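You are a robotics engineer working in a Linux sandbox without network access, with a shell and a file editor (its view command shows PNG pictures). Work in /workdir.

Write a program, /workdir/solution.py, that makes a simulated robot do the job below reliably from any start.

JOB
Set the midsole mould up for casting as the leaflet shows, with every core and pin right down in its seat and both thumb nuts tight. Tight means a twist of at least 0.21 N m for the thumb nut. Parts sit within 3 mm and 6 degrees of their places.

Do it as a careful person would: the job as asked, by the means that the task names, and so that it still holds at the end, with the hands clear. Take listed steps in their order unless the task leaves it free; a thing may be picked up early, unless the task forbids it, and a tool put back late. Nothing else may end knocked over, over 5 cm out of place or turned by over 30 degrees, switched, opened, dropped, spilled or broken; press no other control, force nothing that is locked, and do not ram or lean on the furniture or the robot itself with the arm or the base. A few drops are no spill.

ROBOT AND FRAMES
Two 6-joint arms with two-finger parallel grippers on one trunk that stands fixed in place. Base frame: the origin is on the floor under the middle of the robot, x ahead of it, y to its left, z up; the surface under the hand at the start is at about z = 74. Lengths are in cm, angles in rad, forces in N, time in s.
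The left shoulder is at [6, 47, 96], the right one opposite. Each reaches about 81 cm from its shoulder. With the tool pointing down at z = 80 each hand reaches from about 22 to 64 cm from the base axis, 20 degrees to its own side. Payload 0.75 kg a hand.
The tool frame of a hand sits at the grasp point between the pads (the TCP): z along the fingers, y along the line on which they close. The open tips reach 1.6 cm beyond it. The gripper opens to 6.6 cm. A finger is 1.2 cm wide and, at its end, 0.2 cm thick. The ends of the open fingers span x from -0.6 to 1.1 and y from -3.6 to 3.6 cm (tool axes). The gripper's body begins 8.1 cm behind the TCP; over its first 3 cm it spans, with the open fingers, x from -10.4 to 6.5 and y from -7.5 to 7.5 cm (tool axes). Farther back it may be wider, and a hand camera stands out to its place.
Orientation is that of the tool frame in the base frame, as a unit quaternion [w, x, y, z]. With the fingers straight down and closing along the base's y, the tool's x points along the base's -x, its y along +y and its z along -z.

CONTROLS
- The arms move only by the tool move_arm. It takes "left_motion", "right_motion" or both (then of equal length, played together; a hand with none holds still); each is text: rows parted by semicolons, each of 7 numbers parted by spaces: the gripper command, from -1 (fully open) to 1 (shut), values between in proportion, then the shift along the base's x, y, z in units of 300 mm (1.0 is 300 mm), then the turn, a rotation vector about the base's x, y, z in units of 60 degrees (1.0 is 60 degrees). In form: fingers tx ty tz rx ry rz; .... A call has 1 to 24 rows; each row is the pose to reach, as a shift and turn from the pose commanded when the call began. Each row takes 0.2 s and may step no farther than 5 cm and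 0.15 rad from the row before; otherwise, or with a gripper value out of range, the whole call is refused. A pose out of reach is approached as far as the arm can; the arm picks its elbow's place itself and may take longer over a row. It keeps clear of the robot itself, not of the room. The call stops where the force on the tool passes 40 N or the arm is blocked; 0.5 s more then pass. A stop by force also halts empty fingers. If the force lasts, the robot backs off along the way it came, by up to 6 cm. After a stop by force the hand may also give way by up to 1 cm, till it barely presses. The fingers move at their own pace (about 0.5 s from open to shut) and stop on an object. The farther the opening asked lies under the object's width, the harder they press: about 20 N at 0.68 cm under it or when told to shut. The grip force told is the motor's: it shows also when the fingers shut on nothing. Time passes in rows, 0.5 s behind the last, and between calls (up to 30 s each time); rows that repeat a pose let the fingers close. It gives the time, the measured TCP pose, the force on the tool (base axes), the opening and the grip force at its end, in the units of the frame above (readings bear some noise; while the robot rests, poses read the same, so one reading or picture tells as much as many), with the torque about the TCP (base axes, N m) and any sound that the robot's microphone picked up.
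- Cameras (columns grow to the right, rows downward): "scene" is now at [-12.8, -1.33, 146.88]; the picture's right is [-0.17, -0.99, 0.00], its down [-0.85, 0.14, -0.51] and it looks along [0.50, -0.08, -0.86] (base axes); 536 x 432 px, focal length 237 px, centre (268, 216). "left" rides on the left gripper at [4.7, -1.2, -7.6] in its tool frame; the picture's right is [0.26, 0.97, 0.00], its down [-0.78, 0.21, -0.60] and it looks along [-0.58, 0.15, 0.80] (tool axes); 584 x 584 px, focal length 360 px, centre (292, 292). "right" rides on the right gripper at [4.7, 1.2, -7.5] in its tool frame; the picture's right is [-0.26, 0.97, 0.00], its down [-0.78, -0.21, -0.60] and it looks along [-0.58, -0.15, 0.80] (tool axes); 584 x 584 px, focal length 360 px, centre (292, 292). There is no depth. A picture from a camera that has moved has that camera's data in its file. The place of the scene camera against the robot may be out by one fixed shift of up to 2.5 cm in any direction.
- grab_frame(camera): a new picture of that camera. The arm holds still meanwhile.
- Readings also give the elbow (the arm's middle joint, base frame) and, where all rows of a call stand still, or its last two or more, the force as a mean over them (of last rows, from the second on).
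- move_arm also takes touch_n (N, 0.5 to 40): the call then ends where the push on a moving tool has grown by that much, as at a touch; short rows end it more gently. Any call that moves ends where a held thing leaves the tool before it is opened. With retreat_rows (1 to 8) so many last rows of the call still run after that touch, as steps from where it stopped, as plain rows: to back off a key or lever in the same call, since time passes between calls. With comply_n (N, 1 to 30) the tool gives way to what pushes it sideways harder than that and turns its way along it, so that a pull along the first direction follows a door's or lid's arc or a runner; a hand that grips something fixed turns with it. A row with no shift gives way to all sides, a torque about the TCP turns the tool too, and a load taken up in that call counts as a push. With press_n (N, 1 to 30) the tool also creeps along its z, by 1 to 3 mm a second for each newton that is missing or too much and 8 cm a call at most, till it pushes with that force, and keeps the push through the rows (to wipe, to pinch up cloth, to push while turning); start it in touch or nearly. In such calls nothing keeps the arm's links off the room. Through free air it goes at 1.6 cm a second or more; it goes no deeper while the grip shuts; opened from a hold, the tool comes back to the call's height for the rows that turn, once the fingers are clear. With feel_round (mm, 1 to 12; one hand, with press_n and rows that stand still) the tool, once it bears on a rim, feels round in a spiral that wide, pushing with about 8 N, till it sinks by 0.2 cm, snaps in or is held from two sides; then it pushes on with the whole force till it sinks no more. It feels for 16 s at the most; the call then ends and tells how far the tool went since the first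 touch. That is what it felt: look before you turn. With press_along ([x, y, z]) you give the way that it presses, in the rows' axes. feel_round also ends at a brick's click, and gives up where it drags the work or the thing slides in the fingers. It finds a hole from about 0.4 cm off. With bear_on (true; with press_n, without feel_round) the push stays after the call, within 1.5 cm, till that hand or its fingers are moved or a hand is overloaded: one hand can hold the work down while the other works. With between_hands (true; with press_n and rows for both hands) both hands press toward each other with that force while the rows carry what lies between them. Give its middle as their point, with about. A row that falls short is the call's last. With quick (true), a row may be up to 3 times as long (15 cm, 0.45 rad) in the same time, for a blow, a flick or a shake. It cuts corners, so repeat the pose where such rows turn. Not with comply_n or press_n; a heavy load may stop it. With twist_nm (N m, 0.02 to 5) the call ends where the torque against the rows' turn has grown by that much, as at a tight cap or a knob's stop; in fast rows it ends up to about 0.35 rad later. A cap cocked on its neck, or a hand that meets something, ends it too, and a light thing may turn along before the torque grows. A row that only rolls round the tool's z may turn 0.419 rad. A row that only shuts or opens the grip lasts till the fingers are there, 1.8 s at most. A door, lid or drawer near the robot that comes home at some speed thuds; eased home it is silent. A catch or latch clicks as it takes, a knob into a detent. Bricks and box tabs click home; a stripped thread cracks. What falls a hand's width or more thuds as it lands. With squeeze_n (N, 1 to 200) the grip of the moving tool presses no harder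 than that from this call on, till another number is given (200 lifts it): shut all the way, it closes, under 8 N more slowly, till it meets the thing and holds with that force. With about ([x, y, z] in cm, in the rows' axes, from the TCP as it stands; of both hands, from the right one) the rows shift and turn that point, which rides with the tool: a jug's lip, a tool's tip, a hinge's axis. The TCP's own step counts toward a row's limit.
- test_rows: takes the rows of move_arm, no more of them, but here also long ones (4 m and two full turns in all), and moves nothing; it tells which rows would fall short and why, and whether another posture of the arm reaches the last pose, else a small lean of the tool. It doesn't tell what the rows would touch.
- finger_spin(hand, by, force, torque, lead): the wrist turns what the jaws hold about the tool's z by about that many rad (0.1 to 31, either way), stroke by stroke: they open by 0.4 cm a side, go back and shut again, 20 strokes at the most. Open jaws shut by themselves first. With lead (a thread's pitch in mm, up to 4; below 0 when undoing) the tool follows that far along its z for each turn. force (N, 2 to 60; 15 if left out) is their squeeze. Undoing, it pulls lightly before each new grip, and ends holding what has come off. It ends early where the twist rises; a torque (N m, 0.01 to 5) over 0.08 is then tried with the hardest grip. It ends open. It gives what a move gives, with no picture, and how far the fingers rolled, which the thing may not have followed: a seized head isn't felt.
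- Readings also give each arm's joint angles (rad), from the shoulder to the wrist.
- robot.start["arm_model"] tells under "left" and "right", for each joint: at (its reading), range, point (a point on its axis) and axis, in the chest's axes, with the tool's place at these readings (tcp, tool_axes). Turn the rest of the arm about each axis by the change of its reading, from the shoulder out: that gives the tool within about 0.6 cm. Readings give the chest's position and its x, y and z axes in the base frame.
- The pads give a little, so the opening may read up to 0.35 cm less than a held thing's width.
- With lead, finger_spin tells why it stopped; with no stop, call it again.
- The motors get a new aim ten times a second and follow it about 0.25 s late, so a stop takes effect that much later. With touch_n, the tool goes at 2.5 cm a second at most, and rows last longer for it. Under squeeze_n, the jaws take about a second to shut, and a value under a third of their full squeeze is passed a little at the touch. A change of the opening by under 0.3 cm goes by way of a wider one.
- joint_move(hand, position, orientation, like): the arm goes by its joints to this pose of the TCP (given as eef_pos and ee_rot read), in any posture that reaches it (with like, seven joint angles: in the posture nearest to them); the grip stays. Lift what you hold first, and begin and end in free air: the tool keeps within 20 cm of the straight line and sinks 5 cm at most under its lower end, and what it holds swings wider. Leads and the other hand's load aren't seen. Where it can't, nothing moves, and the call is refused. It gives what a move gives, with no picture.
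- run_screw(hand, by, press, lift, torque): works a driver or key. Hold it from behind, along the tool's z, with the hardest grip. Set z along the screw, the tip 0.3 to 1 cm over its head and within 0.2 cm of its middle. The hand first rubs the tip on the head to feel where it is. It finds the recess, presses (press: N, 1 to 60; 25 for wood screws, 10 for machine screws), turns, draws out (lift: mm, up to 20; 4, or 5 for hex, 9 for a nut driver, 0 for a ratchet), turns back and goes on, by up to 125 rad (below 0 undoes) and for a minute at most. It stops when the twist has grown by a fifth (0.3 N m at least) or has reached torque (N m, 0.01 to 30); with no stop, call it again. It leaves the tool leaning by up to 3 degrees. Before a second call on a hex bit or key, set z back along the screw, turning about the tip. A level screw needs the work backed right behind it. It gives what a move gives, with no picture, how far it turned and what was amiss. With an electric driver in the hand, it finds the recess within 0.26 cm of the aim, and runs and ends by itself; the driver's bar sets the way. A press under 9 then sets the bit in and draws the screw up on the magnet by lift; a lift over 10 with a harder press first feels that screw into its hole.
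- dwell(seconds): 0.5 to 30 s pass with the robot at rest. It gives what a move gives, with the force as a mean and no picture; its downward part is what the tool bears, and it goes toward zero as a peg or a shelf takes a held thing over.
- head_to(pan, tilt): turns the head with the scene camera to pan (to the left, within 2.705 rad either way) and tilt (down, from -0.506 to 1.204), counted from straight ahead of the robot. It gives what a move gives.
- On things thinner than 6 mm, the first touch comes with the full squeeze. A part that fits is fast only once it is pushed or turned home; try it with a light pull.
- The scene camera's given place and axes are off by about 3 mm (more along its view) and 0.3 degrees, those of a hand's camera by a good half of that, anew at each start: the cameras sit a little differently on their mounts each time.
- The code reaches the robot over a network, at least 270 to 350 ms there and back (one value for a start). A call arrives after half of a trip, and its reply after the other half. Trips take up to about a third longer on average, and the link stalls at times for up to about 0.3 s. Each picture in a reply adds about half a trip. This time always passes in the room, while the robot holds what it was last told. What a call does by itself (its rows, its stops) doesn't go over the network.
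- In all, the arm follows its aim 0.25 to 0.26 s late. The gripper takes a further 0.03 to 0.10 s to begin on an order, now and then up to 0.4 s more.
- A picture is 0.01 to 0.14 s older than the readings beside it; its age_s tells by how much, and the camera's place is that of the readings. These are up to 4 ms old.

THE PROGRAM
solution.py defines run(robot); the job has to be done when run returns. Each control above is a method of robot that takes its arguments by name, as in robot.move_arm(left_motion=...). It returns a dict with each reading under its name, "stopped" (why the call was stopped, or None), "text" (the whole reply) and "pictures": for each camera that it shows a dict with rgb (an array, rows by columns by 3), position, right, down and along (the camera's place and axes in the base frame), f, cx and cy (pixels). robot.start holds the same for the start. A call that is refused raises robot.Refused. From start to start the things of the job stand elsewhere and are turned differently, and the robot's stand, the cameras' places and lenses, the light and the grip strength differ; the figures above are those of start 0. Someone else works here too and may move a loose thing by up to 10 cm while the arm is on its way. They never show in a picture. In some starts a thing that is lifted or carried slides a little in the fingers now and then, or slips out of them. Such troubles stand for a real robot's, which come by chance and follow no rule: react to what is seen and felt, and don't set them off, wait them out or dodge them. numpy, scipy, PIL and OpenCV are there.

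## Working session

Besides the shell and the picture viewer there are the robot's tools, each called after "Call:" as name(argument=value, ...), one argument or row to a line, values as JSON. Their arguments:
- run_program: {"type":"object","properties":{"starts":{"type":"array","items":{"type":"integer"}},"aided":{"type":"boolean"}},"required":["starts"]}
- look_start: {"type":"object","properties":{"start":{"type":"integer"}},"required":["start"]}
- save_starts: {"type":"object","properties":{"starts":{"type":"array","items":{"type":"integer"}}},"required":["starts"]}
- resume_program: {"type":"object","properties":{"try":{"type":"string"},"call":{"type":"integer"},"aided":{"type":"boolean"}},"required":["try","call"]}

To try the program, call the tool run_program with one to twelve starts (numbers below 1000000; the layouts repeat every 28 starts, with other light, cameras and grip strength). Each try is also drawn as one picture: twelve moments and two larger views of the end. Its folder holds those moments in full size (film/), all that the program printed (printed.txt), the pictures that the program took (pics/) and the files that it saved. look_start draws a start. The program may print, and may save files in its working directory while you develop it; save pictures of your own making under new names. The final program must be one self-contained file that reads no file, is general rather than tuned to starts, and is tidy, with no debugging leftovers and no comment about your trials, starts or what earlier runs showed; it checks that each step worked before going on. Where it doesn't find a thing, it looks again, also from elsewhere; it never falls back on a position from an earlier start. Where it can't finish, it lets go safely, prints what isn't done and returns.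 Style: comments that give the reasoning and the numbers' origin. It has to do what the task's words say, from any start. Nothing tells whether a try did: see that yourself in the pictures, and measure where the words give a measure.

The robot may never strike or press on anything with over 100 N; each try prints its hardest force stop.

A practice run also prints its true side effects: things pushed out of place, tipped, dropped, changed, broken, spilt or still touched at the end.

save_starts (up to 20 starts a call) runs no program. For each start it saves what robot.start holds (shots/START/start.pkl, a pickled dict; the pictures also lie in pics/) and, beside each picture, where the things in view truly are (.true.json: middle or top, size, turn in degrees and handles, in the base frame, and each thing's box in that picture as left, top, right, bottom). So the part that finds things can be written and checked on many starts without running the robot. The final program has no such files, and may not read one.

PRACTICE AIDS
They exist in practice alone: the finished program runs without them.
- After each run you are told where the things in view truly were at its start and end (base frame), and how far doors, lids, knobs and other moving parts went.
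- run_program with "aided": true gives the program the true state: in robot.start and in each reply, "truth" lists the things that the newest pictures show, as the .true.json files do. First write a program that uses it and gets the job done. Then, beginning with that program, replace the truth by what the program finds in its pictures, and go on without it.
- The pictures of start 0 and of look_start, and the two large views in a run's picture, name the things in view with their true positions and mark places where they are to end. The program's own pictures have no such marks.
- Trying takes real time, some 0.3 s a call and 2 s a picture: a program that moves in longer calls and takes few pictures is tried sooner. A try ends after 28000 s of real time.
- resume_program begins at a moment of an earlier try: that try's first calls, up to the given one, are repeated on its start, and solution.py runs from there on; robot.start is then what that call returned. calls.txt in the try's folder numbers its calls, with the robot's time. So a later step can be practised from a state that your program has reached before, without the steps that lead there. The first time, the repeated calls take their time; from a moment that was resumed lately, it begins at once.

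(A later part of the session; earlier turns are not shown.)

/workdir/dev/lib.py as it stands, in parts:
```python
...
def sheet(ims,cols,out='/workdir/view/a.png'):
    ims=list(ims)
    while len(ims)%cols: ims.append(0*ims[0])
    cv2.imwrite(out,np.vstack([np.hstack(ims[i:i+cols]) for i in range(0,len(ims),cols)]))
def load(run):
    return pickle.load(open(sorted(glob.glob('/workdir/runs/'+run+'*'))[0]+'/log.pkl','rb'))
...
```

```bash
cd /workdir; cat src/60_plan*
```

```text
# ---------------------------------------------------------------- choosing how to hold and where to look from

SPARE = 1.1                 # how much wider than a part the fingers open
LEAST_SPARE = 0.45          # where there is no room for that; the hand is set to about 0.15


def tool_axes(tilt, azimuth=0.0):
    """Fingers down, leaning by tilt toward the azimuth; the camera is on the side away from it."""
    return rotm(UP * azimuth) @ rotm((0, -tilt, 0)) @ np.diag([-1.0, 1.0, -1.0])


def hand_dots(arm, opening):
    """Points on the fingers and on the rest of the hand, in the tool's frame."""
    return finger_dots(opening), arm.body


def clearance(T, dots, solids, level=-np.inf):
    """The least gap between the hand at T and some solids. The fingers aren't tested against what stays under the
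    level; the body, whose shape is known less well, counts as 0.5 cm larger."""
    fingers, body = (apply(T, points) for points in dots)
    least = 5.0
    for solid in solids:
        top = solid.points[:, 2].max()
        for points, larger in ((body, 0.5), (fingers, 0.0))[:1 + (top > level + 0.1)]:
            points = points[points[:, 2] < top + least + larger]
            if len(points):
                least = min(least, solid.gap(points).min() - larger)
    # The robot keeps its hands off its own deck, which lies behind x = 17 and under z = 88.
    deck = min(np.maximum(points[:, 0] - 16.8, points[:, 2] - 87.8).min() for points in (fingers, body))
    return min(least, deck, body[:, 2].min() - BENCH - 0.5)


class Grips:
    """Ways to hold a part: tool poses in its frame, each with the width between the pads and a cost."""

    def __init__(self, ways):
        self.poses, self.widths, self.costs = (np.array(column) for column in zip(*ways))
        self.by_ends = np.abs(self.poses[:, 2, 1]) > 0.5


def grips_for(kind):
    # The fingers close across the part's length, turned by one of these angles. An oval is so nearly round that
    # friction holds it at any angle.
    closings = {ARCH: [0, np.pi / 2], PLATE: [np.pi / 2, -np.pi / 2]}.get(
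        kind, np.arange(-3, 5) * np.pi / 8 if kind.period else [0])
    ways = []

    def add(hold, axes, width, cost, depths=(0.8, 0.5, 0.25, 0.0)):
        ways.extend((pose((*kind.body.middle[:2], hold), axes) @ pose(UP * depth - TIP), width,
                     cost + 2 * (0.8 - depth) ** 2) for depth in depths)

    for closing in closings:
        width = np.ptp(kind.body.points @ heading(closing + np.pi / 2))
        for (rank, hold), tilt in product(enumerate(kind.holds), np.arange(-36, 36) * np.pi / 36):
            add(hold, tool_axes(tilt, closing), width, 0.6 * abs(np.sin(closing)) + abs(np.sin(2 * closing)) + 0.4 * rank)
        # What has rolled up to a wall is taken by its two ends, or a pin by those of its head, over the stem.
        for end in (-1, 1) * kind.rolls:
            axes = rotm(UP * closing) @ rotm((end * np.pi / 2, 0, 0))
            add(kind.height / 2, axes, kind.height, 2.0)
            if kind is PIN:
                add(kind.body.middle[2], axes, kind.height - kind.neck, 2.0, [-0.2])
    return Grips(ways)


class Site:
    """A pose of a part, as a place where one arm takes it or leaves it. Each grip can be used in every turn that
    leaves the part looking the same."""

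    def __init__(self, bench, arm, part, T, grips, rise=3.5, wanted=None):
        kind = part.kind
        self.bench, self.arm, self.part, self.T = bench, arm, part, T
        self.grips, self.turns, self.known = grips, kind.turns, {}
        self.solids = bench.solids(part)
        self.level = bench.level_under(apply(T, kind.body.middle), part)
        if kind is PLATE:
            self.solids, self.level = self.solids + [PLATE_SLAB.at(T)], T[2, 3] + PLATE_THICKNESS
        self.tools = T @ kind.turns @ grips.poses[:, None]
        upward, height = self.tools[..., 2, :3], self.tools[..., 2, 3]
        ends = height + upward @ TIP - 0.49 * np.abs(upward[..., 0])
        floor = ends - self.level - (grips.widths[:, None] / 2 + 0.9) * np.abs(upward[..., 1])
        if abs(self.level - bench.mould[2, 3] - FLOOR) < 0.01:
            # The cavity is wide enough for the fingers, so its walls don't count. They may come down to its floor,
            # since a core that is well into its pocket drops the rest of the way.
            self.level, floor = bench.mould[2, 3], floor + 0.3
        likely = (floor > 0.28) & (upward[..., 2] < -0.45)
        if wanted is not None:
            likely &= wanted[:, None]
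        tools = self.tools[likely]
        # Tilted a little with the camera low, the hand sees a part's foot and the hole under it.
        tilt = -np.arcsin(tools[:, 2, 0])
        self.costs = np.full(floor.shape, np.inf)
        q = arm.joints_for(tools)
        self.costs[likely] = (arm.strain(q) + 0.2 * arm.strain(arm.joints_for(raised(tools, rise))) +
                              np.where(tilt > 0.25, 2.0, 4.0) * (tilt - 0.25) ** 2 +
                              8 * np.maximum(0.55 - floor[likely], 0) ** 2 +
                              0.08 * np.fmax(arm.outreach(q) - arm.LIFTING_REACH, 0) * (kind is PLATE))
        if kind.rolls and abs(T[2, 2]) < 0.7:
            # A lying part is squeezed out of the fingers unless they reach past its axis.
            self.costs += 40 * np.maximum(ends - apply(T, kind.body.middle)[2] + 0.25, 0) ** 2 * ~grips.by_ends[:, None]
        for tool in part.missed:
            self.costs += 3 * (np.abs(self.tools - tool).max((-1, -2)) < 0.35)
        self.bounds = self.costs.min(1)

    def best(self, grip):
        """The cost of a grip in its best turn, that turn, and how wide the fingers may open there."""
        if grip not in self.known:
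            best = np.inf, None, None
            for spare, extra in ((SPARE, 0.0), (LEAST_SPARE, 2.5)):
                opening = self.grips.widths[grip] + spare
                dots = hand_dots(self.arm, opening)
                for turn in np.argsort(self.costs[grip]):
                    if self.costs[grip, turn] + extra >= best[0]:
                        break
                    gap = clearance(self.tools[grip, turn], dots, self.solids, self.level)
                    cost = self.costs[grip, turn] + extra + 6 * max(0.9 - gap, 0) ** 2
                    if gap > 0.1 and cost < best[0]:
                        best = cost, self.turns[turn], opening
            self.known[grip] = best
        return self.known[grip]

    def can_lift(self, grip):
        return (self.part.kind is not PLATE or
                plan_drag(self.bench, self.arm, self.part, self.T, self.tools[grip, 0]) is not None)


class Move:
    """The cheapest way for one arm to take a part from one site to another, if there is one below a limit."""

    def __init__(self, part, source, target, limit=np.inf):
        self.part, self.arm, self.cost, self.final = part, source.arm, np.inf, True
        self.level = source.level
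        grips = source.grips
        bounds = grips.costs + source.bounds + target.bounds
        for grip in np.argsort(bounds):
            if bounds[grip] >= min(self.cost, limit):
                break
            leave, leave_turn, leave_opening = target.best(grip)
            if (leave < np.inf and grips.costs[grip] + leave + source.best(grip)[0] < min(self.cost, limit) and
                    source.can_lift(grip)):
                take, self.take_turn, self.take_opening = source.best(grip)
                self.cost, self.grip, self.width = grips.costs[grip] + leave + take, grips.poses[grip], grips.widths[grip]
                self.goal, self.leave_opening = target.T @ leave_turn, leave_opening


def plan_drag(bench, arm, part, T, tool):
    """The shortest free way to slide the plate from T to where the shoulder can lift it; None if there is none."""
    solids, dots = bench.solids(part), apply(T, part.kind.dots)
    dots = dots[dots[:, 2] > T[2, 3] + 0.3]

    def gaps(way):
        return np.array([solid.gap(dots + way).min() for solid in solids])

    needed = np.minimum(gaps(0 * UP) - 0.1, 1.5)
    directions = [-heading(arm.bearing(tool[:3, 3]) + turn) for turn in (0, 0.4, -0.4, 0.8, -0.8, 1.2, -1.2)]
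    for length in np.arange(0, 15, 1.0):
        for direction in directions:
            way = length * direction
            if (arm.outreach(arm.joints_for(pose(way) @ tool)) < arm.LIFTING_REACH and
                    bench.bears(apply(T, 0.6 * PLATE_SLAB.points) + way) and
                    all((gaps(part_way * direction) > needed).all() for part_way in np.arange(length, 0, -1.5))):
                return way
    return None


def free_spots(bench, part, near):
    """Poses in which a part could lie on the open bench, spot by spot outward from a point."""
    kind, solids = part.kind, bench.solids(part)
    for spot in sorted(scattered(upright((*near, BENCH)), 21, 3.0), key=lambda T: np.linalg.norm(T[:2, 3] - near)):
        poses = []
        for rest in kind.rests:
            span = 2 * np.pi if abs(rest[2, 2]) < 0.5 else kind.period or 0.1
            for yaw in np.arange(0, span - 0.01, np.pi / 6):
                T = spot @ upright((0, 0, 0), yaw_of(bench.mould) + yaw) @ rest
                dots = apply(T, kind.dots)
                if bench.bears(dots) and min(solid.gap(dots).min() for solid in solids) > (1.8 if kind is PLATE else 3):
                    poses.append(T)
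        if poses:
            yield poses


def plan_move(bench, arms, parts, goal, rise):
    """The next move toward a goal for one of some like parts: straight there if that is handy enough, else to a spot
    on the bench where either hand can take it in another way."""
    grips = grips_for(parts[0].kind)
    best, least, ends = None, np.inf, []
    for part in parts:
        sources = [Site(bench, arm, part, part.T, grips) for arm in arms]
        targets = [Site(bench, arm, part, goal, grips, rise) for arm in arms]
        ends += [(part, source, target) for source in sources for target in targets
                 if source.bounds.min() + target.bounds.min() < np.inf]
        for source, target in zip(sources, targets):
            move = Move(part, source, target, least)
            if move.cost < np.inf:
                best, least = move, move.cost
    # Setting a part down and taking it again is only worth it where it spares much awkwardness.
    extra = 4
    for part, source, target in sorted(ends, key=lambda end: end[1].bounds.min() + end[2].bounds.min()):
        # Each arm works most easily about 27 cm ahead of its shoulder and as far inward.
        near = np.mean([site.arm.chain.shoulder[:2] * (1, 0.43) + (27, 0) for site in (source, target)], axis=0)
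        for count, poses in zip(range(10), free_spots(bench, part, near)):
            if source.bounds.min() + target.bounds.min() + extra >= least or (count >= 3 and least < np.inf):
                break
            for T in poses:
                first = Move(part, source, Site(bench, source.arm, part, T, grips, wanted=source.bounds < np.inf),
                             least - extra - target.bounds.min())
                if first.cost < np.inf:
                    second = Move(part, Site(bench, target.arm, part, T, grips, wanted=target.bounds < np.inf), target,
                                  least - extra - first.cost)
                    if second.cost < np.inf:
                        best, least, first.final = first, first.cost + second.cost + extra, False
    return best


def plan_turn(bench, arm, goal, rise):
    """The turn of a goal that best suits the hold that the hand has on its part, and how wide the fingers may open
    there. The goal is None if no turn will do."""
    hold = Grips([(inv(arm.held), arm.width + 0.15, 0.0)])
    _, turn, opening = Site(bench, arm, arm.load, goal, hold, rise).best(0)
    return (None, None) if turn is None else (goal @ turn, opening)


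def plan_aside(bench, arm):
    """Where the part in the hand can be put down on the bench, with the grip that it has."""
    part, dots = arm.load, hand_dots(arm, arm.width + SPARE)
    for poses in free_spots(bench, part, arm.chain.shoulder[:2] * (1, 0.55) + (30, 0)):
        poses = (np.array(poses)[:, None] @ part.kind.turns).reshape(-1, 4, 4)
        tools = poses @ inv(arm.held)
        costs = arm.strain(arm.joints_for(tools)) + 3 * (1 + tools[:, 2, 2])
        for k in np.argsort(costs)[:np.isfinite(costs).sum()]:
            if apply(tools[k], dots[0])[:, 2].min() > BENCH and clearance(tools[k], dots, bench.solids(part)) > 0.5:
                return poses[k]
    raise Missing(f"there is no room to put the {part.kind.name} down")


def swung(T, centre, turns):
    """The poses that T takes when it is turned about the vertical through a centre."""
    return np.array([upright(centre, turn) @ pose(-centre) @ T for turn in turns])


def plan_stroke(bench, arm, nut, centre, opening):
    """A cost, the tool's pose at the beginning of a clockwise stroke on a nut that is down, and the stroke's angle.
    The nut has eight flats, so a stroke is a whole number of eighths."""
    dots, solids, choices = hand_dots(arm, opening), bench.solids(nut), []
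    for eighths in (4, 3, 2, 1):
        span = eighths * np.pi / 4
        for tilt in np.arange(0, 1.0, 0.05):
            for middle in arm.bearing(centre) + np.arange(-1.2, 1.21, 0.1):
                # The fingers' ends stay 0.45 over the plate and reach a little past the stud.
                T = pose(centre + UP * (0.55 + 0.25 * np.sin(tilt) + 0.35 * np.cos(tilt)),
                         tool_axes(tilt, middle + span / 2)) @ pose(0.35 * UP - TIP)
                poses = swung(T, centre, np.linspace(0.1, -span - 0.25, 9))
                strain = arm.strain(arm.joints_for(np.array([poses, raised(poses, THREAD + 0.3)])))
                choices.append((strain.max() + 3 * tilt ** 2 + 4 / eighths, T, span, poses))
    for cost, T, span, poses in sorted(choices, key=lambda choice: choice[0]):
        if cost < np.inf and all(clearance(P, dots, solids, centre[2]) > 0.45 for P in poses):
            return cost, T, span
    return np.inf, None, None


def viewpoint(bench, arm, point, distance, slant=0.8, side=0.0):
    """A cost and a tool pose from which the hand's camera sees a point. The line of sight should lean by slant from
    the vertical and be turned by side from the arm's own bearing."""
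    solids, dots, choices = bench.solids(), hand_dots(arm, arm.FULL_WIDTH), []
    for tilt in np.arange(-0.2, 0.9, 0.15):
        for turn in np.arange(-1.5, 1.6, 0.25):
            axes = tool_axes(tilt, arm.bearing(point) + turn)
            for lower in (0.0, 0.25, 0.45):
                sight = axes @ rotm((0, lower, 0)) @ arm.mount[:3, 2]
                for further in (1.0, 1.12, 1.3, 1.6):
                    choices.append((pose(point - further * distance * sight - axes @ arm.mount[:3, 3], axes),
                                    12 * (np.arccos(-sight[2]) - slant) ** 2 + 3 * (turn - side) ** 2 + lower +
                                    4 * (further - 1)))
    poses, costs = (np.array(column) for column in zip(*choices))
    costs += arm.strain(arm.joints_for(poses))
    blocks = [solid for solid in solids if solid.gap(point) > 0.8]
    for k in np.argsort(costs)[:np.isfinite(costs).sum()]:
        eye = apply(poses[k], arm.mount[:3, 3])
        if (apply(poses[k], dots[0])[:, 2].min() > BENCH + 3 and not any(solid.hides(point, eye, 0.6) for solid in blocks) and
                clearance(poses[k], dots, solids) > (1.5 if arm.calibrated else 4.5)):
            return costs[k], poses[k]
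    return np.inf, None


def plan_way(bench, arm, goal):
    """Joint values up, across and down to a tool pose. The way is as low as is safe, so that a part that slips
    doesn't fall far."""
    here, solids = arm.tool, bench.solids(arm.load)
    fingers, body = hand_dots(arm, max(arm.width, arm.opening))
    if arm.load is not None:
        fingers = np.vstack([fingers, apply(arm.held, arm.load.kind.dots)])
    step = 3.0 if arm.load is None else 2.2

    def free(poses, margin):
        return all(clearance(T, (fingers, body), solids) > margin for T in poses)

    def lifted(T, height, back):
        """T at that height, and at least so far back toward the shoulder as the arm's length asks for."""
        for way in np.arange(back, 15, 1.0):
            P = pose(UP * max(height - T[2, 3], 0) - way * heading(arm.bearing(T[:3, 3]))) @ T
            if arm.joints_for(P)[2] > 0.45:
                slope = (between(T, P, share) for share in np.linspace(0.2, 1, 5))
                return P if not way or free(slope, min(clearance(T, (fingers, body), solids) - 0.1, 1.4)) else None
        return None

    for back in (0, 5, 10):
        for height in min(here[2, 3], goal[2, 3]) + np.arange(0, 24, 1.5):
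            start, end = lifted(here, height, back), lifted(goal, height, back)
            if start is None or end is None:
                continue
            across = arm.arc(start, end, step)
            poses = [start] + [arm.tool_at(q) for q in across]
            if all(apply(T, fingers)[:, 2].min() > BENCH + 2.5 for T in poses) and free(poses, 1.4):
                # The arm follows 0.25 s late; a row's wait at each corner keeps it from cutting them.
                up = [] if apart(start, here) < 0.2 else [arm.line(here, start, 1.5), arm.joints_for(start)]
                down = [] if apart(end, goal) < 0.01 else [across[-1], arm.line(end, goal, 1.5)]
                return np.vstack(up + [across] + down)
    raise Setback("no free way")
```

```bash
cd /workdir; cat dev/v2.py; cat dev/lib.py | head -60; cat dev/spy.py; ls runs/029_start39 | head; ls runs/029_start39/pics | head -5; grep -E "TAKE core pin|shut|measure core|learn" runs/029_start39/trace.txt | sed -E 's/ +/ /g' | cut -c1-150 | awk '$1>800 && $1<1000' | grep -v "learn r mould 0.9" | head -90
```

```text
"""v2.py RUN:n ...: strong zoom on the last kept small part, plain and with the fit"""
exec(open('/workdir/dev/lib.py').read())
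K={k.name:k for k in COLOURED+[GUIDE,PLATE]}; ims=[]; Ls={}
for a in sys.argv[1:]:
    r,n=a.split(':'); L=Ls.setdefault(r,None) or load(r); Ls[r]=L; e=L[int(n)]; v=view_of(e,np.eye(4))
    if 'depth' in e: v.hand=v.depth=e['depth'].astype(np.float32)
    w,T=[(w,T) for w,T in e['fits'] if w in K and w!='cover plate'][-1]; k=K[w]; p=apply(T,k.body.middle); t=k.edges(inv(T)[:3,3]); P=apply(T,t[:,:3])
    ok=v.in_sight(v.project(P),P[:,2])
    z=zoom(v,p,2.0,300); cv2.putText(z,a[4:],(3,14),0,0.5,(0,255,255))
    ims.append(np.vstack([z,zoom(v,p,2.0,300,marks=[(P[ok],(255,0,255))])]))
sheet(ims,min(len(ims),5))
import glob,pickle,json,sys
_src=''.join(open(f).read() for f in sorted(glob.glob('/workdir/src/*.py')))
import os; open('/tmp/all_src%d.py'%os.getpid(),'w').write(_src); os.replace('/tmp/all_src%d.py'%os.getpid(),'/tmp/all_src.py')
exec(compile(_src,'/tmp/all_src.py','exec'))
np.set_printoptions(precision=3,suppress=True,linewidth=200)
def overlay(v,items,crop=None,sc=2,gamma=0.7):
    """items: (shape,T) ; returns upright BGR"""
    im=cv2.resize(np.uint8(255*(np.clip(v.rgb[...,::-1],0,255)/255)**gamma),None,fx=sc,fy=sc,interpolation=cv2.INTER_CUBIC); allp=[]
    for shape,T in items:
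        M=inv(v.camera)@T; t=shape(inv(M)[:3,3]); px,n,d=v.lay(M,t); ok=(d>2)&v.inside(px)&v.in_sight(px,d)
        if ok.sum()==0: continue
        off,w=v.seek(t[ok],px[ok],n[ok],d[ok],2.5,0.9); allp.append(px[ok])
        for u,o,ww in zip(px[ok],off,w): cv2.circle(im,tuple(((u+0.5)*sc*4-2).astype(int)),4,(0,255,0) if abs(o)<1.3 and ww>0.023 else (255,0,255),-1,shift=2)
    if crop and allp:
        c=(np.vstack(allp).min(0)+np.vstack(allp).max(0))/2*sc; im=cv2.getRectSubPix(im,(crop,crop),tuple(map(float,c)))
    return im[::-1,::-1].copy()
def sheet(ims,cols,out='/workdir/view/a.png'):
    ims=list(ims)
    while len(ims)%cols: ims.append(0*ims[0])
    cv2.imwrite(out,np.vstack([np.hstack(ims[i:i+cols]) for i in range(0,len(ims),cols)]))
def load(run):
    return pickle.load(open(sorted(glob.glob('/workdir/runs/'+run+'*'))[0]+'/log.pkl','rb'))
def view_of(e,camera=None):
    k,p=next(iter(e['out']['pictures'].items())); v=View(dict(p,rgb=cv2.imdecode(e['jpg'][k],1)))
    if camera is not None: v.camera=camera
    return v
def zoom(v,p,half=2.4,size=300,gamma=0.7,marks=()):
    c=v.project(np.array(p,float)); r=half*v.f/apply(inv(v.camera),p)[2]; s=size/(2*r)
    A=np.array([[-s,0,size/2+s*c[0]],[0,-s,size/2+s*c[1]]])
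    im=cv2.warpAffine(np.uint8(255*(np.clip(v.rgb[...,::-1],0,255)/255)**gamma),A,(size,size),flags=cv2.INTER_CUBIC)
    for P,col in marks:
        for u in v.project(P): cv2.circle(im,tuple(((A@np.r_[u,1])*4).astype(int)),4,col,-1,shift=2)
    return im
def scatter(x,y,title='',size=280,c=None):
    im=np.full((size,size,3),255,np.uint8); x=np.array(x); y=np.array(y); lx,hx,ly,hy=x.min(),x.max()+1e-9,y.min(),y.max()+1e-9
    P=lambda a,b:(int(10+(a-lx)/(hx-lx)*(size-20)),int(size-15-(b-ly)/(hy-ly)*(size-45)))
    cv2.line(im,P(0,ly),P(0,hy),(200,200,200)); cv2.line(im,P(lx,0),P(hx,0),(200,200,200))
    for i,(a,b) in enumerate(zip(x,y)):
        s=i/len(x) if c is None else c[i]; cv2.circle(im,P(a,b),2,(int(255*(1-s)),0,int(255*s)),-1)
    cv2.putText(im,title,(2,12),0,0.42,(0,0,0)); cv2.putText(im,'x %.1f..%.1f y %.2f..%.2f'%(lx,hx,ly,hy),(2,size-3),0,0.4,(0,90,0)); return im
def state(name):
    K={k.name:k for k in COLOURED+[GUIDE,PLATE]+list(LUMPS.values())}
    class U(pickle.Unpickler):
        def persistent_load(self,p): return None if p[0]=='robot' else K[p[1]] if p[0]=='kind' else K[p[1]].edges
        def find_class(self,m,n): return globals()[n] if m in('__main__','builtins') and n in globals() else super().find_class(m,n)
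    return U(open('/tmp/state/%s.pkl'%name,'rb')).load()
_state=state
def state(name):
    j=_state(name)
    for p in j.bench.parts: p.__dict__.setdefault('missed',[])
    return j
KINDS={k.name:k for k in COLOURED+[GUIDE,PLATE]+list(LUMPS.values())}
def recs(run):
    d=sorted(glob.glob('/workdir/runs/'+run))[0]; R,top=pickle.load(open(d+'/rec.pkl','rb')); return R,top,pickle.load(open(d+'/log.pkl','rb'))
def bench_of(r,top):
    b=Bench(); b.mould,b.rack,b.leaflet,b.top=r['mould'],r['rack'],r['leaflet'],top
    for n,T,loose,vague in r['parts']:
        p=Part(KINDS[n],T,vague); p.loose=loose; b.parts.append(p)
    return b
def rview(L,r):
# ---- development only
import pickle as _pk, glob as _gl, copy as _cp, traceback as _tb
np.set_printoptions(precision=3, suppress=True, linewidth=200)
def _strip(o):
    o = dict(o); o['pictures'] = {k: {a: b for a, b in p.items() if a != 'rgb'} for k, p in o.get('pictures', {}).items()}
    return o
class _Refused(Exception): pass
class EndOfLog(BaseException): pass
class Spy:
    """Logs every call. With replay=(run prefix, n), the first n calls are answered from that run's log."""
    def __init__(s, robot, replay=None):
        s.robot, s.log, s.n, s.old, s.upto = robot, [], 0, [], 0
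        s.Refused = robot.Refused if robot else _Refused
        if replay:
            folder = sorted(_gl.glob('/workdir/runs/' + replay[0] + '*'))[0]
            s.old = _pk.load(open(folder + '/log.pkl', 'rb')); s.upto = len(s.old) - 1 if replay[1] is None else replay[1]
            s.folder = folder
            s.start = s.load(0); s.log.append(s.old[0])
        else:
            s.start = robot.start; s.keep('start', {}, s.start)
    def load(s, n):
        e = s.old[n]; o = _cp.deepcopy(e['out'])
        for k, p in o['pictures'].items(): p['rgb'] = cv2.imdecode(e['jpg'][k], 1)
        return o
    def keep(s, name, kw, out):
        s.log.append(dict(name=name, kw=kw, out=_strip(out), jpg={k: cv2.imencode('.webp', p['rgb'], [cv2.IMWRITE_WEBP_QUALITY, 101])[1] if 0 else cv2.imencode('.png', p['rgb'], [cv2.IMWRITE_PNG_COMPRESSION, 1])[1] for k, p in out.get('pictures', {}).items()}))
    def __getattr__(s, name):
        def call(**kw):
            if s.n < s.upto:
                s.n += 1
                assert s.old[s.n]['name'] == name, (s.n, s.old[s.n]['name'], name)
                s.log.append(s.old[s.n]); return s.load(s.n)
            if s.robot is None: raise EndOfLog()
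            out = getattr(s.robot, name)(**kw); s.n += 1; s.keep(name, kw, out)
            return out
        return call
    def things(s, name):
        for e in s.log[::-1]:
            T = e['out'].get('truth'); T = T['things'] if isinstance(T, dict) else T
            got = [t for t in T or [] if t['name'] == name]
            if got: return got
        return []
    def dump(s): _pk.dump(s.log, open('log.pkl', 'wb'))
def spied(job, replay=None):
    def run(robot):
        spy = Spy(robot, replay)
        try: job(spy)
        except Exception: _tb.print_exc(file=__import__('sys').stdout)
        finally: spy.dump()
    return run
calls.txt
film
film.png
log.pkl
pics
printed.txt
solution.py
trace.txt
000_left.json
000_left.png
000_right.json
000_right.png
000_scene.json
 807 1805 TAKE core pin left cost 7.3 tilt-0.70 az-0.53 st0.0 | tilt0.87 az-0.60 st0.8 tip [0. 0. 3.] 
 809 0 measure core pin True 0.65/48 moved [-0.8 0.6 -0.4] at [36.1 25.8 74.6] yaw -36.3+-5.7 TRUE [37.5, 24.5, 74.6] y56 t90
 811 0 measure core pin True 0.53/39 moved [-1.5 0.4 0.8] at [35.9 25.9 74.7] yaw 172.5+-5.7 TRUE [37.5, 24.5, 74.6] y56 t90
 815 1820 shut 1.15 23.5
 820 0 learn l mould 0.84/119 innov [-0.4 -0.2 0.2] rest [-0.3 -0.1 0.2]
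 835 0 learn l mould 0.70/82 innov [0.1 0.2 0. ] rest [0.1 0.2 0. ]
 835 0 TAKE core pin right cost 5.6 tilt0.61 az-0.20 st0.3 | tilt0.61 az0.39 st0.2 tip [0. 0. 3.] 
 839 0 learn r rack 1.00/28 innov [-0.4 -0. -0.1] rest [-0.4 -0. -0.1]
 839 0 measure core pin True 0.92/35 moved [-0.5 0.5 0.1] at [ 60.6 -28.4 74.3] yaw -17.2+-17.2 TRUE [61.2, -28.4, 76.0] y-90 t0
 841 0 learn r rack 1.00/40 innov [-0.4 0.1 -0.2] rest [-0.4 0.1 -0.2]
 841 0 measure core pin True 0.90/36 moved [ 0.1 -0.1 0.1] at [ 60.6 -28.4 74.3] yaw -18.9+-17.2 TRUE [61.2, -28.4, 76.0] y-90 t0
 843 1889 shut 1.15 24.2
 845 0 learn r rack 0.99/57 innov [ 0.3 0.1 -0.1] rest [ 0.3 0.1 -0.1]
 861 0 learn r mould 0.86/100 innov [ 0. -1. 0.4] rest [ 0. -1. 0.4]
 861 0 TAKE core pin right cost 3.1 tilt0.70 az1.56 st0.4 | tilt0.70 az1.17 st0.3 tip [0. 0. 3.] 
 864 0 measure core pin True 0.82/29 moved [-0. -0.8 0.2] at [ 60.6 -32.3 74.3] yaw 88.6+-17.2 TRUE [61.2, -32.2, 76.0] y-90 t0
 866 0 learn r mould 0.80/71 innov [ 0.1 -0.1 -0.3] rest [ 0.1 -0.1 -0.3]
 866 0 measure core pin True 0.85/30 moved [-0.2 -1. -0.1] at [ 60.6 -32.4 74.3] yaw 89.8+-17.2 TRUE [61.2, -32.2, 76.0] y-90 t0
 871 1942 shut 0.0 18.8
 875 1950 TAKE core pin right cost 3.1 tilt0.70 az1.37 st0.4 | tilt0.70 az1.17 st0.3 tip [0. 0. 3.] 
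 877 0 learn r rack 0.76/54 innov [ 0. 0. -0.5] rest [ 0. 0. -0.5]
 877 0 measure core pin True 0.80/29 moved [-0.4 -0.6 0.1] at [ 60.6 -36.1 74.3] yaw 75.6+-17.2 TRUE [61.2, -36.0, 76.0] y-90 t0
 879 0 learn r rack 0.80/45 innov [ 0.1 -0. -0.8] rest [ 0.1 -0. -0.8]
 879 0 measure core pin True 0.87/32 moved [-0.3 -0.6 0. ] at [ 60.5 -36.1 74.3] yaw 74.0+-17.2 TRUE [61.2, -36.0, 76.0] y-90 t0
 881 1960 shut 0.0 19.1
 885 1968 TAKE core pin right cost 3.1 tilt0.70 az1.76 st0.5 | tilt0.70 az1.17 st0.3 tip [0. 0. 3.] 
 887 0 learn r mould 0.86/53 innov [ 0.4 -0.1 -0.2] rest [ 0.4 -0.1 -0.2]
 887 0 measure core pin True 0.68/26 moved [0.1 0.2 0. ] at [ 56.3 -28.4 74.3] yaw 101.9+-17.2 TRUE [56.8, -28.4, 76.0] y-90 t0
 889 1976 shut 1.15 24.1
 893 0 learn r mould 0.82/75 innov [-0.5 -0.6 0.6] rest [-0.5 -0.6 0.6]
 895 0 learn r mould 0.72/82 innov [-0. -0.2 0.2] rest [ 0. -0.2 0.2]
 906 0 learn r mould 0.77/92 innov [ 0. -0.4 0.2] rest [ 0. -0.4 0.2]
 906 0 TAKE core pin right cost 1.6 tilt0.44 az-0.20 st0.1 | tilt0.44 az0.58 st0.2 tip [0.1 0. 2.8] 
 909 0 learn r rack 0.99/95 innov [ 0.1 -0.3 -0.1] rest [ 0.1 -0.3 -0.1]
 909 0 measure core pin True 0.90/29 moved [-0.2 0.3 0.2] at [ 56.2 -32.2 74.3] yaw -10.6+-17.2 TRUE [56.8, -32.2, 76.0] y-90 t0
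 911 2022 shut 1.15 23.9
 913 0 learn r rack 0.99/102 innov [-0.1 0.3 -0.5] rest [-0.1 0.3 -0.5]
 933 0 learn r rack 0.99/110 innov [ 0. 0.3 -0.5] rest [ 0. 0.3 -0.5]
 935 0 learn r rack 1.00/71 innov [ 0. -0.2 -0.6] rest [ 0. -0.2 -0.6]
 937 0 learn r rack 0.94/51 innov [ 0.1 -0.2 -0.1] rest [ 0.1 -0.2 -0.1]
 939 0 learn r rack 0.85/60 innov [ 0. 0.5 -0.9] rest [ 0. 0.4 -0.9]
 939 0 TAKE core pin right cost 1.6 tilt0.45 az-0.03 st0.0 | tilt0.44 az0.97 st0.0 tip [0. 0. 3.] 
 941 0 learn r rack 1.00/68 innov [-0.4 -0.4 -0.7] rest [-0.3 -0.4 -0.7]
 941 0 measure core pin True 0.84/27 moved [-0.2 -0.2 0.1] at [ 60.6 -35.8 74.2] yaw -1.8+-2.9 TRUE [61.1, -35.9, 76.0] y-90 t0
 945 2098 shut 1.15 23.5
 947 0 learn r rack 1.00/71 innov [ 0. -0. -1.] rest [ 0. -0. -0.9]
 962 0 learn r mould 0.87/89 innov [ 0.1 -0.3 -0. ] rest [ 0.1 -0.3 -0. ]
 964 0 learn r rack 1.00/33 innov [-0. -0. -0.] rest [-0. -0. -0.]
 966 0 learn r rack 0.99/62 innov [ 0.4 0.4 -0.8] rest [ 0.4 0.4 -0.8]
 968 0 learn r mould 1.00/56 innov [ 0.4 -0.5 -0.9] rest [ 0.4 -0.5 -0.9]
 968 0 TAKE core pin right cost 2.1 tilt0.00 az2.84 st0.7 | tilt0.35 az0.58 st0.0 tip [0.1 0. 2.8] 
 970 0 learn r rack 0.90/36 innov [-0.4 0.6 -0.2] rest [-0.4 0.5 -0.2]
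 970 0 measure core pin True 0.52/20 moved [-0.8 0.8 -0. ] at [ 61.7 -32.1 74.4] yaw 161.1+-2.9 TRUE [61.2, -32.1, 76.0] y-87 t0
 974 2161 shut 1.19 23.4
 976 0 learn r rack 0.90/39 innov [ 0.2 -0. -0.5] rest [ 0.2 -0. -0.5]
 981 0 learn r rack 1.00/68 innov [ 0.1 -0.4 -0.5] rest [ 0.1 -0.4 -0.5]
 983 0 learn r rack 1.00/58 innov [ 0.3 0.2 -0.5] rest [ 0.3 0.2 -0.4]
 996 2206 TAKE core pin right cost 0.9 tilt0.26 az0.39 st0.0 | tilt0.26 az0.58 st0.1 tip [0.1 0. 2.8] 
 998 0 learn r rack 0.99/60 innov [-0.3 0.1 -0.4] rest [-0.3 0.1 -0.4]
 998 0 measure core pin True 0.88/30 moved [-0.1 -0.7 0.1] at [ 56.3 -28.4 74.3] yaw 22.6+-5.7 TRUE [56.8, -28.5, 76.0] y130 t0
```

```bash
cd /workdir; cat > dev/v3.py <<'E'
"""v3.py RUN n...: whole pictures (upright), side by side"""
exec(open('/workdir/dev/lib.py').read())
L=load(sys.argv[1]); ims=[]
for n in sys.argv[2:]:
    e=L[int(n)]; im=cv2.imdecode(next(iter(e['jpg'].values())),1)[::-1,::-1].copy()
    im=np.uint8(255*(im/255)**0.7); cv2.putText(im,n,(3,14),0,0.5,(0,255,255)); ims.append(cv2.resize(im,(584,584)))
sheet(ims,min(3,len(ims)))
E
python3 dev/v3.py 029_start39 866 877 879; cat src/25_parts.py | sed -n 1,123p
```

```text
# ---------------------------------------------------------------- the loose parts and their rack

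class Kind:
    """A sort of part. Its frame lies in the middle of its foot, with x along its length.

    body is the piece that the fingers take, at one of the heights in holds, and stem a piece below it. rim is the
    border of the top face and marks are other edges on that face. period is the turn after which the part looks the
    same (0 if round). rests names the ways in which it can lie on a level surface. play is how far from the middle
    of its seat it still finds its way in."""

    def __init__(self, name, hue, body, holds=(), rim=None, stem=None, marks=None, period=0.0, rests=("upright",),
                 play=0.08):
        self.name, self.hue, self.body, self.rim, self.stem, self.period = name, hue, body, rim, stem, period
        self.holds, self.colour, self.play = holds, MIXES[hue], play
        self.marks = np.zeros((0, 14)) if marks is None else marks
        self.length, self.width = np.ptp(body.points[:, :2], axis=0)
        self.neck, self.height = body.points[:, 2].min(), body.points[:, 2].max()
        self.solids = [body] if stem is None else [body, stem]
        self.points = np.vstack([solid.points for solid in self.solids])
        self.hulls = [solid.blunted() for solid in self.solids]
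        self.dots = np.vstack([hull.dots(1.2) for hull in self.hulls])
        ways = {"upright": np.eye(4), "lying": pose(UP * self.width / 2, rotm((np.pi / 2, 0, 0))),
                "upside down": pose(UP * self.height, rotm((np.pi, 0, 0)))}
        self.rests, self.rolls = [ways[way] for way in rests], "lying" in rests
        # The turns that it is tried in when it is first seen: at rest, and leaning in steps of 30 degrees.
        self.restings = [rotm(UP * yaw) @ rest[:3, :3] for rest in self.rests
                         for yaw in np.arange(0, 6.28 if abs(rest[2, 2]) < 0.5 else period or 0.1, np.pi / 8)]
        self.leanings = [rotm(UP * yaw) @ rotm((lean, 0, 0)) @ rotm(UP * spin) for lean in np.arange(7) * np.pi / 6
                         for yaw in np.linspace(0, 2 * np.pi, int(1 + 10 * np.sin(lean)), endpoint=False)
                         for spin in np.arange(0, period or 0.1, np.pi / 3)]
        self.turns = np.array([upright((0, 0, 0), yaw) for yaw in np.arange(0, 6.28, period or np.pi / 16)])

    def edges(self, eye):
        steel = self.hue == "steel"
        outline, stem = self.body.outline(eye, self.colour, either=steel), np.zeros((0, 14))
        if self.stem is not None:
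            stem = self.stem.outline(eye, GREY, either=True) if self.hue == "red" else self.stem.outline(eye, self.colour)
            body = self.body.hit(eye, stem[:, :3] - eye, 0.05)
            # In front of the body, only shading sets the stem off.
            stem[np.isfinite(body), 9:] = 0.5, 0.5, 0.5, 0.6, True
            stem = stem[body > 1]
            outline = outline[np.isinf(self.stem.hit(eye, outline[:, :3] - eye, 0.05))]
        if eye[2] < self.height + 0.5:
            return np.vstack([outline, stem])

        def frontal(table):
            """A wall seen at a grazing angle mirrors the bench, and then the rim above it looks like the outline."""
            outward = -unit(table[:, 6:9] * [1, 1, 0])
            return np.clip(((unit(eye - table[:, :3]) * outward).sum(1) - 0.2) / 0.3, 0, 1)

        lower = (outline[:, 2] < (self.neck + self.height) / 2) & (np.abs(outline[:, 5]) < 0.7)
        outline[lower, 12] *= frontal(outline[lower])
        rim = facing(self.rim, eye, -1.0)
        crease = frontal(rim) > 0.3
        rim[:, 9:12], rim[:, 13] = np.where(crease[:, None], 0.5, self.colour), crease | steel
        rim[:, 12] = 0.6
        return np.vstack([outline[outline[:, 12] > 0.05], stem, rim, self.marks])


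class Plate(Kind):
    def edges(self, eye):
        return np.vstack([unhidden(PLATE_TOP, eye, [PLATE_HANDLE], 0.1),
                          facing(HANDLE_FOOT, eye, 0.5), facing(HANDLE_TOP, eye, -0.5)])


def oval_core(name, hue, a, b):
    """Both ends are chamfered by 0.1 over 0.24."""
    angle = np.arange(48) * np.pi / 24
    body = Solid(np.vstack([np.c_[(a - less) * np.cos(angle), (b - less) * np.sin(angle), np.full(48, z)]
                            for less, z in ((0.1, 0.0), (0.0, 0.25), (0.0, 1.97), (0.11, 2.2))]))
    return Kind(name, hue, body, (1.5, 1.1), ring(0, 0, 2.2, a - 0.11, b - 0.11, 56, -1), period=np.pi,
                rests=("upright", "lying"), play=0.12)


def arch_core(a, b, height, chamfer):
    """All its edges are chamfered, and both borders of a chamfer show."""
    half = np.array([a, b, height / 2])
    body = Solid([UP * height / 2 + signs * (half - chamfer * (1 - axis))
                  for axis in np.eye(3) for signs in product((-1, 1), repeat=3)])
    rims = [frame((less - a, a - less), (less - b, b - less), height - chamfer + less, 0.15, -1) for less in (chamfer, 0)]
    return Kind("arch core", "brass", body, (1.1,), np.vstack(rims), period=np.pi)


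ARCH = arch_core(1.3, 0.7, 1.3, 0.08)
BALL = oval_core("ball core", "green", 1.49, 1.39)
HEEL = oval_core("heel core", "blue", 1.285, 1.09)
GUIDE = Kind("guide pin", "steel", lathe([(0.4, 0.0), (0.6, 0.38), (0.6, 4.02), (0.4, 4.4)], sides=32), (3.3, 2.6),
             ring(0, 0, 4.4, 0.4, None, 18, -1), marks=ring(0, 0, 4.4, 0.4, None, 24, -1), rests=("lying", "upright"),
             play=0.16)
PLATE = Plate("cover plate", "steel", PLATE_HANDLE, (2.3,), stem=PLATE_SLAB, period=2 * np.pi, play=0.22)
NUT = Kind("thumb nut", "brass", lathe([(1.465, 0.5), (1.465, 1.5)]), (1.15, 0.85), ring(0, 0, 1.5, 1.465, None, 48, -1),
           lathe([(0.8, 0.0), (0.8, 0.5)], sides=16), ring(0, 0, 1.5, 0.42, count=24),
           rests=("upright", "upside down", "lying"))
PIN = Kind("core pin", "red", lathe([(0.63, 2.15), (0.63, 3.37), (0.52, 3.48)], sides=32), (3.0, 2.7, 2.35),
           ring(0, 0, 3.48, 0.52, None, 20, -1), lathe([(0.08, 0.0), (0.25, 0.35), (0.25, 2.15)], sides=16),
           rests=("lying", "upside down"), play=0.16)
BUSH = Kind("sprue bush", "brass", lathe([(1.1, 0.85), (1.1, 2.2)]), (1.75, 1.35), ring(0, 0, 2.2, 1.1, None, 40, -1),
            lathe([(0.5, 0.0), (0.5, 0.85)], sides=16), ring(0, 0, 2.2, 0.5, count=24),
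            rests=("upright", "upside down", "lying"))
THREAD = 0.77               # how high a nut stands over the plate when it is just set on its stud
PITCH = 0.125
COLOURED = [ARCH, BALL, HEEL, NUT, PIN, BUSH]

# What a patch of colour stands for until it has been seen from near by.
LUMPS = {hue: Kind("something " + hue, hue, lathe([(1.3, 0.0), (1.3, 2.0)], sides=8)) for hue in MIXES}

# The rack's frame lies in the middle of its top face, with x toward the end that holds the guide pins.
RACK_HEIGHT = 2.4
RACK_BLOCK = box((-9.8, 9.8), (-4.4, 4.4), (-RACK_HEIGHT, 0.0))
RACK_TABS = box((-11.8, 11.8), (-1.0, 1.0), (-RACK_HEIGHT, -1.7))
RACK_PLACES = ([(PIN, (x, y, -PIN.neck)) for x in (-7.6, -3.8, 0.0) for y in (-2.2, 2.2)] +
               [(GUIDE, (x, y, -1.6)) for x, y in ((7.6, -2.2), (7.6, 2.2), (3.8, 2.2))])
RACK_TOP = frame((-9.8, 9.8), (-4.4, 4.4), 0, 0.4)
RACK_CREASE = frame((-9.8, 9.8), (-4.4, 4.4), 0, 0.4, -1, weight=0.5)
RACK_FOOT = frame((-9.8, 9.8), (-4.4, 4.4), -RACK_HEIGHT, 0.5, weight=0.7)
RACK_HOLE = ring(3.8, -2.2, 0, 0.55, count=24)


def rack_edges(eye):
    return np.vstack([facing(RACK_TOP, eye, -0.01), facing(RACK_FOOT, eye, 2.0), facing(RACK_CREASE, eye, -2.0),
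                      RACK_HOLE])
```

View /workdir/view/a.png

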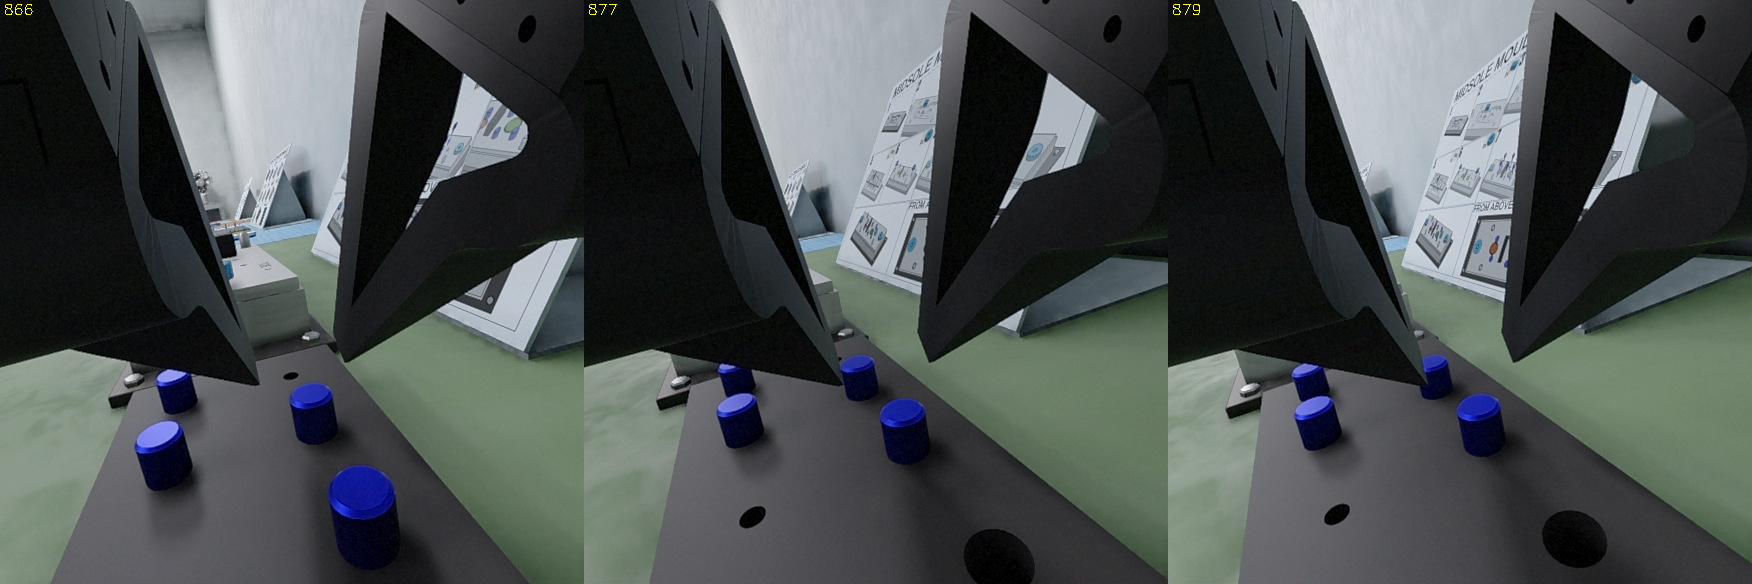

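```bash
cd /workdir; sed -E 's/ +/ /g' runs/029_start49/trace.txt | cut -c1-170 | grep -v -E "learn|mouth" | grep -B42 -A22 -E "SETBACK" | head -150
```

```text
 804 1831 circle [ 3.1 -0.9 3.1] goal z 78.07 F [-3.3 -5.3 6.9] w 1.17 TRUE [46.1, -11.7, 80.2] y55 t21
 805 1835 circle [ 3.2 -1.3 3.2] goal z 78.07 F [ 2.3 6. -2.5] w 1.17 TRUE [46.2, -11.7, 80.2] y55 t21
 806 1840 circle [ 2.5 -2.2 3.2] goal z 78.07 F [ 2.9 5.8 -3.4] w 1.17 TRUE [46.1, -11.8, 80.2] y55 t21
 806 1840 sink core pin False 6
 808 0 load 0.80/47 vs grip [ 0.1 0. -0.1] lean 3.6 yaw -20.9 TRUE [46.1, -11.7, 81.4] y55 t22
 810 0 load 0.82/49 vs grip [-0.2 0.1 -0.3] lean 0.5 yaw -20.9 TRUE [45.9, -11.5, 81.7] y56 t23
 813 1850 settle [ 1. -0.8 1.1] -> [-0.4 -0.1 0.6] 2 F [-1.9 -4.8 2. ]
 814 1852 push [2. 1.8 0.4] goal z 78.34 F [-1.2 -0.6 2.6] w 1.17 TRUE [46.0, -11.5, 80.2] y55 t24
 815 1854 push [3.3 2.5 4.2] goal z 77.94 F [0.1 1.2 6.5] w 1.17 TRUE [46.1, -11.5, 80.2] y56 t24
 816 1858 circle [1.2 1.5 3.2] goal z 78.05 F [-0.9 0. -1.7] w 1.17 TRUE [45.9, -11.6, 80.2] y56 t23
 817 1862 circle [2.1 2.8 3.1] goal z 78.05 F [-2.1 -4.3 5.1] w 1.17 TRUE [45.9, -11.5, 80.2] y56 t23
 818 1867 circle [2.7 0.6 3.5] goal z 78.05 F [ 3.6 4.9 -3.4] w 1.17 TRUE [46.0, -11.6, 80.2] y56 t23
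 819 1872 circle [2.4 1.5 3.3] goal z 78.05 F [ 3.6 4.6 -4.6] w 1.17 TRUE [46.0, -11.6, 80.2] y56 t23
 819 1872 sink core pin False 6
 821 0 load 0.86/48 SLID vs grip [ 1.1 0.2 -2.9] lean 2.9 yaw -20.8 TRUE [45.9, -11.6, 81.5] y56 t23
 823 0 load 0.85/48 vs grip [ 0. -0. -0.1] lean 0.6 yaw -20.4 TRUE [46.2, -11.6, 81.6] y56 t25
 825 1880 settle [ 0. -1.3 -1.1] -> [ 0.5 -0.6 -0.9] 1 F [-2.2 -5. 1.4]
 826 1882 push [1.3 0.2 0.1] goal z 78.35 F [-0.4 0.3 2.6] w 1.17 TRUE [46.2, -11.8, 80.2] y56 t25
 827 1884 push [1.9 0.4 4.4] goal z 77.92 F [-0.6 -1.5 6.8] w 1.17 TRUE [46.3, -11.8, 80.2] y56 t25
 828 1888 circle [2. 1.6 3.1] goal z 78.06 F [0.7 4.2 3.5] w 1.17 TRUE [46.2, -11.7, 80.2] y56 t24
 829 1892 circle [2.1 2.4 2.6] goal z 78.06 F [-2.8 -5.1 6. ] w 1.17 TRUE [46.2, -11.6, 80.2] y57 t26
 830 1896 circle [1.8 0.3 2.2] goal z 78.02 F [ 3.5 4.8 -3.2] w 1.17 TRUE [46.1, -11.8, 80.1] y58 t30
 831 1901 circle [0.9 1.5 2.9] goal z 77.94 F [ 3.1 6.5 -2.2] w 1.17 TRUE [46.0, -11.7, 80.1] y58 t31
 831 1901 sink core pin False 6
 833 0 load 0.74/44 vs grip [-0.2 -0.4 -0.3] lean 1.0 yaw -19.5 TRUE [45.9, -11.8, 81.5] y58 t31
 834 1905 settle [-0.1 -0.3 0.7] -> [-0.1 -0.3 0.7] 0 F [-1.9 -4.5 2.1]
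 835 1907 push [2.1 2.1 0. ] goal z 78.33 F [-1.1 -2.6 1.4] w 1.17 TRUE [46.2, -11.5, 80.2] y58 t31
 836 1909 push [2.7 3. 3.5] goal z 77.88 F [0.3 1.9 5.1] w 1.17 TRUE [46.2, -11.5, 80.1] y58 t31
 837 1914 circle [2.2 2.1 3.3] goal z 77.93 F [-0.6 -0.3 -0.9] w 1.17 TRUE [46.1, -11.5, 80.1] y59 t32
 838 1918 circle [2.7 3.3 2.6] goal z 77.93 F [-2.9 -5.1 5.7] w 1.17 TRUE [46.1, -11.5, 80.1] y60 t32
 839 1922 circle [3.2 0.3 2. ] goal z 77.89 F [ 4.1 4.4 -3.9] w 1.17 TRUE [46.1, -11.7, 80.1] y61 t36
 840 1927 circle [3.3 0.5 2.7] goal z 77.80 F [ 3.7 6.2 -1.9] w 1.17 TRUE [46.1, -11.6, 80.0] y61 t36
 840 1927 sink core pin False 6
 842 0 load 0.62/36 SLID vs grip [ 2.3 -0.3 -5.1] lean 3.0 yaw -16.7 TRUE [46.0, -11.6, 81.5] y62 t36
 844 0 load 0.58/37 vs grip [-0.3 -0. -0.3] lean 0.4 yaw -16.6 TRUE [46.2, -11.6, 81.7] y62 t33
 845 1934 settle [-0.5 0.5 -1. ] -> [-0.5 0.5 -1. ] 0 F [0.2 1. 1.8]
 846 1936 push [-0.4 0.6 1.7] goal z 78.31 F [-1.8 -3.3 2.8] w 1.17 TRUE [46.2, -11.8, 80.4] y62 t33
 847 1940 circle [-0.7 0.9 2.3] goal z 78.18 F [-0.1 -0.1 -3.5] w 1.17 TRUE [46.1, -11.7, 80.3] y63 t33
 848 1944 circle [0.2 1.2 2.7] goal z 78.11 F [-2.3 -3.8 2. ] w 1.17 TRUE [46.2, -11.7, 80.3] y62 t33
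 849 1948 circle [-0.1 0.2 4. ] goal z 78.08 F [ 0.9 -0.6 -2.4] w 1.17 TRUE [46.2, -11.8, 80.4] y63 t33
 850 1953 circle [-2.3 -0.3 2.2] goal z 78.08 F [ 2.8 6.1 -4.4] w 1.17 TRUE [46.0, -11.8, 80.2] y63 t33
 850 1953 sink core pin False 5
 851 1955 SETBACK in insert : the core pin doesn't go in
 851 1955 recover
 852 1957 rack_up
 852 1957 lower
 853 1960 push [0.7 0.6 0.5] goal z 84.53 F [-2.1 -3.6 2.3] w 1.17 TRUE [46.2, -11.8, 83.7] y63 t33
 854 1961 push [1. 1.5 0.7] goal z 83.98 F [-2.4 -3.5 2.3] w 1.17 TRUE [46.3, -11.6, 83.2] y63 t33
 855 1963 push [1.1 2.2 0.3] goal z 83.46 F [-2.7 -4.5 2.6] w 1.17 TRUE [46.5, -11.4, 82.6] y63 t33
 856 1965 push [ 1.3 1.9 -0.5] goal z 82.88 F [-2. -4.2 2.3] w 1.17 TRUE [46.6, -11.2, 81.9] y63 t33
 857 1966 push [0.9 1.6 0.2] goal z 82.23 F [-2.2 -3.9 2.3] w 1.17 TRUE [46.7, -11.1, 81.4] y63 t33
 858 1968 push [1.2 1.4 0.5] goal z 81.65 F [-2.1 -3.9 2.1] w 1.17 TRUE [46.8, -10.9, 80.8] y63 t32
 859 1970 push [ 1. 1.4 -0.3] goal z 81.10 F [-2.9 -3.8 2.5] w 1.17 TRUE [46.9, -10.7, 80.2] y63 t32
 860 1971 push [3.3 3.1 4.5] goal z 80.48 F [-3.7 -4.8 6.7] w 1.17 TRUE [47.2, -10.4, 80.1] y64 t34
 862 1975 TAKE core pin right cost 0.7 tilt0.19 az0.72 st0.0 | tilt0.17 az0.78 st0.0 tip [0. 0. 2.8] 
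 864 0 measure core pin False 0.21/7 moved [0. 0. 0.] at [ 47.4 -11.6 78.1] yaw 41.3+-5.7 TRUE [49.5, -11.2, 80.3] y90 t180
 864 0 SETBACK in take : the core pin isn't where it was
 864 0 recover
 866 1986 views of [ 48.4 -11. 79.6] (21, [(0.4, 0.0)])
 868 0 views of [51.6 -7.8 79.6] (21, [(0.4, 0.0)])
 870 0 views of [ 45.2 -17.4 79.6] (21, [(0.4, 0.0)])
 872 0 views of [ 54.8 -11. 75.8] (21, [(0.4, 0.0)])
 874 0 views of [42. -4.6 75. ] (21, [(0.4, 0.0)])
 876 0 overview
 879 0 views of [ 45.2 -17.4 79.6] (21, [(0.4, 0.0)])
 881 0 views of [ 54.8 -11. 75.8] (21, [(0.4, 0.0)])
 883 0 views of [54.8 1.8 75.8] (21, [(0.4, 0.0)])
 886 0 new something red [ 50. -11.4 78.6] yaw 0 lean 0 
 886 0 views of [ 50. -11.4 79.6] (17, [(0.8, 0.0)])
 888 0 views of [ 50. -11.4 79.6] (14, [(0.7, -0.9), (0.3, 0.0), (0.7, 0.9)])
 896 0 make_out something red [ 50. -11.4 79.6] views [892, 894, 896]
 896 0 gone something red [ 50. -11.4 78.6]
 896 0 new core pin [ 49.7 -12.4 82.1] yaw -3 lean 180 TRUE [49.5, -11.2, 80.3] y90 t180
 896 0 TAKE core pin right cost 7.6 tilt0.96 az-0.24 st0.8 | tilt-0.61 az2.09 st0.1 tip [0. 0. 2.4] RELAY [ 33. -23.]
 899 0 measure core pin True 0.82/54 moved [-0. -0.8 -0.2] at [ 49.7 -12.5 82.1] yaw 166.3+-2.9 TRUE [49.5, -11.2, 80.3] y90 t180
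 901 2081 settle [-0.5 -0.5 -1.6] -> [-0.2 -0. -1.1] 1 F [-1.4 -1.1 -0.4]
 902 2083 shut 1.14 28.8
 904 0 load 0.85/51 vs grip [0.1 0.5 0.1] lean 179.0 yaw 166.9 TRUE [49.4, -11.4, 82.4] y89 t179
 904 0 lay
```

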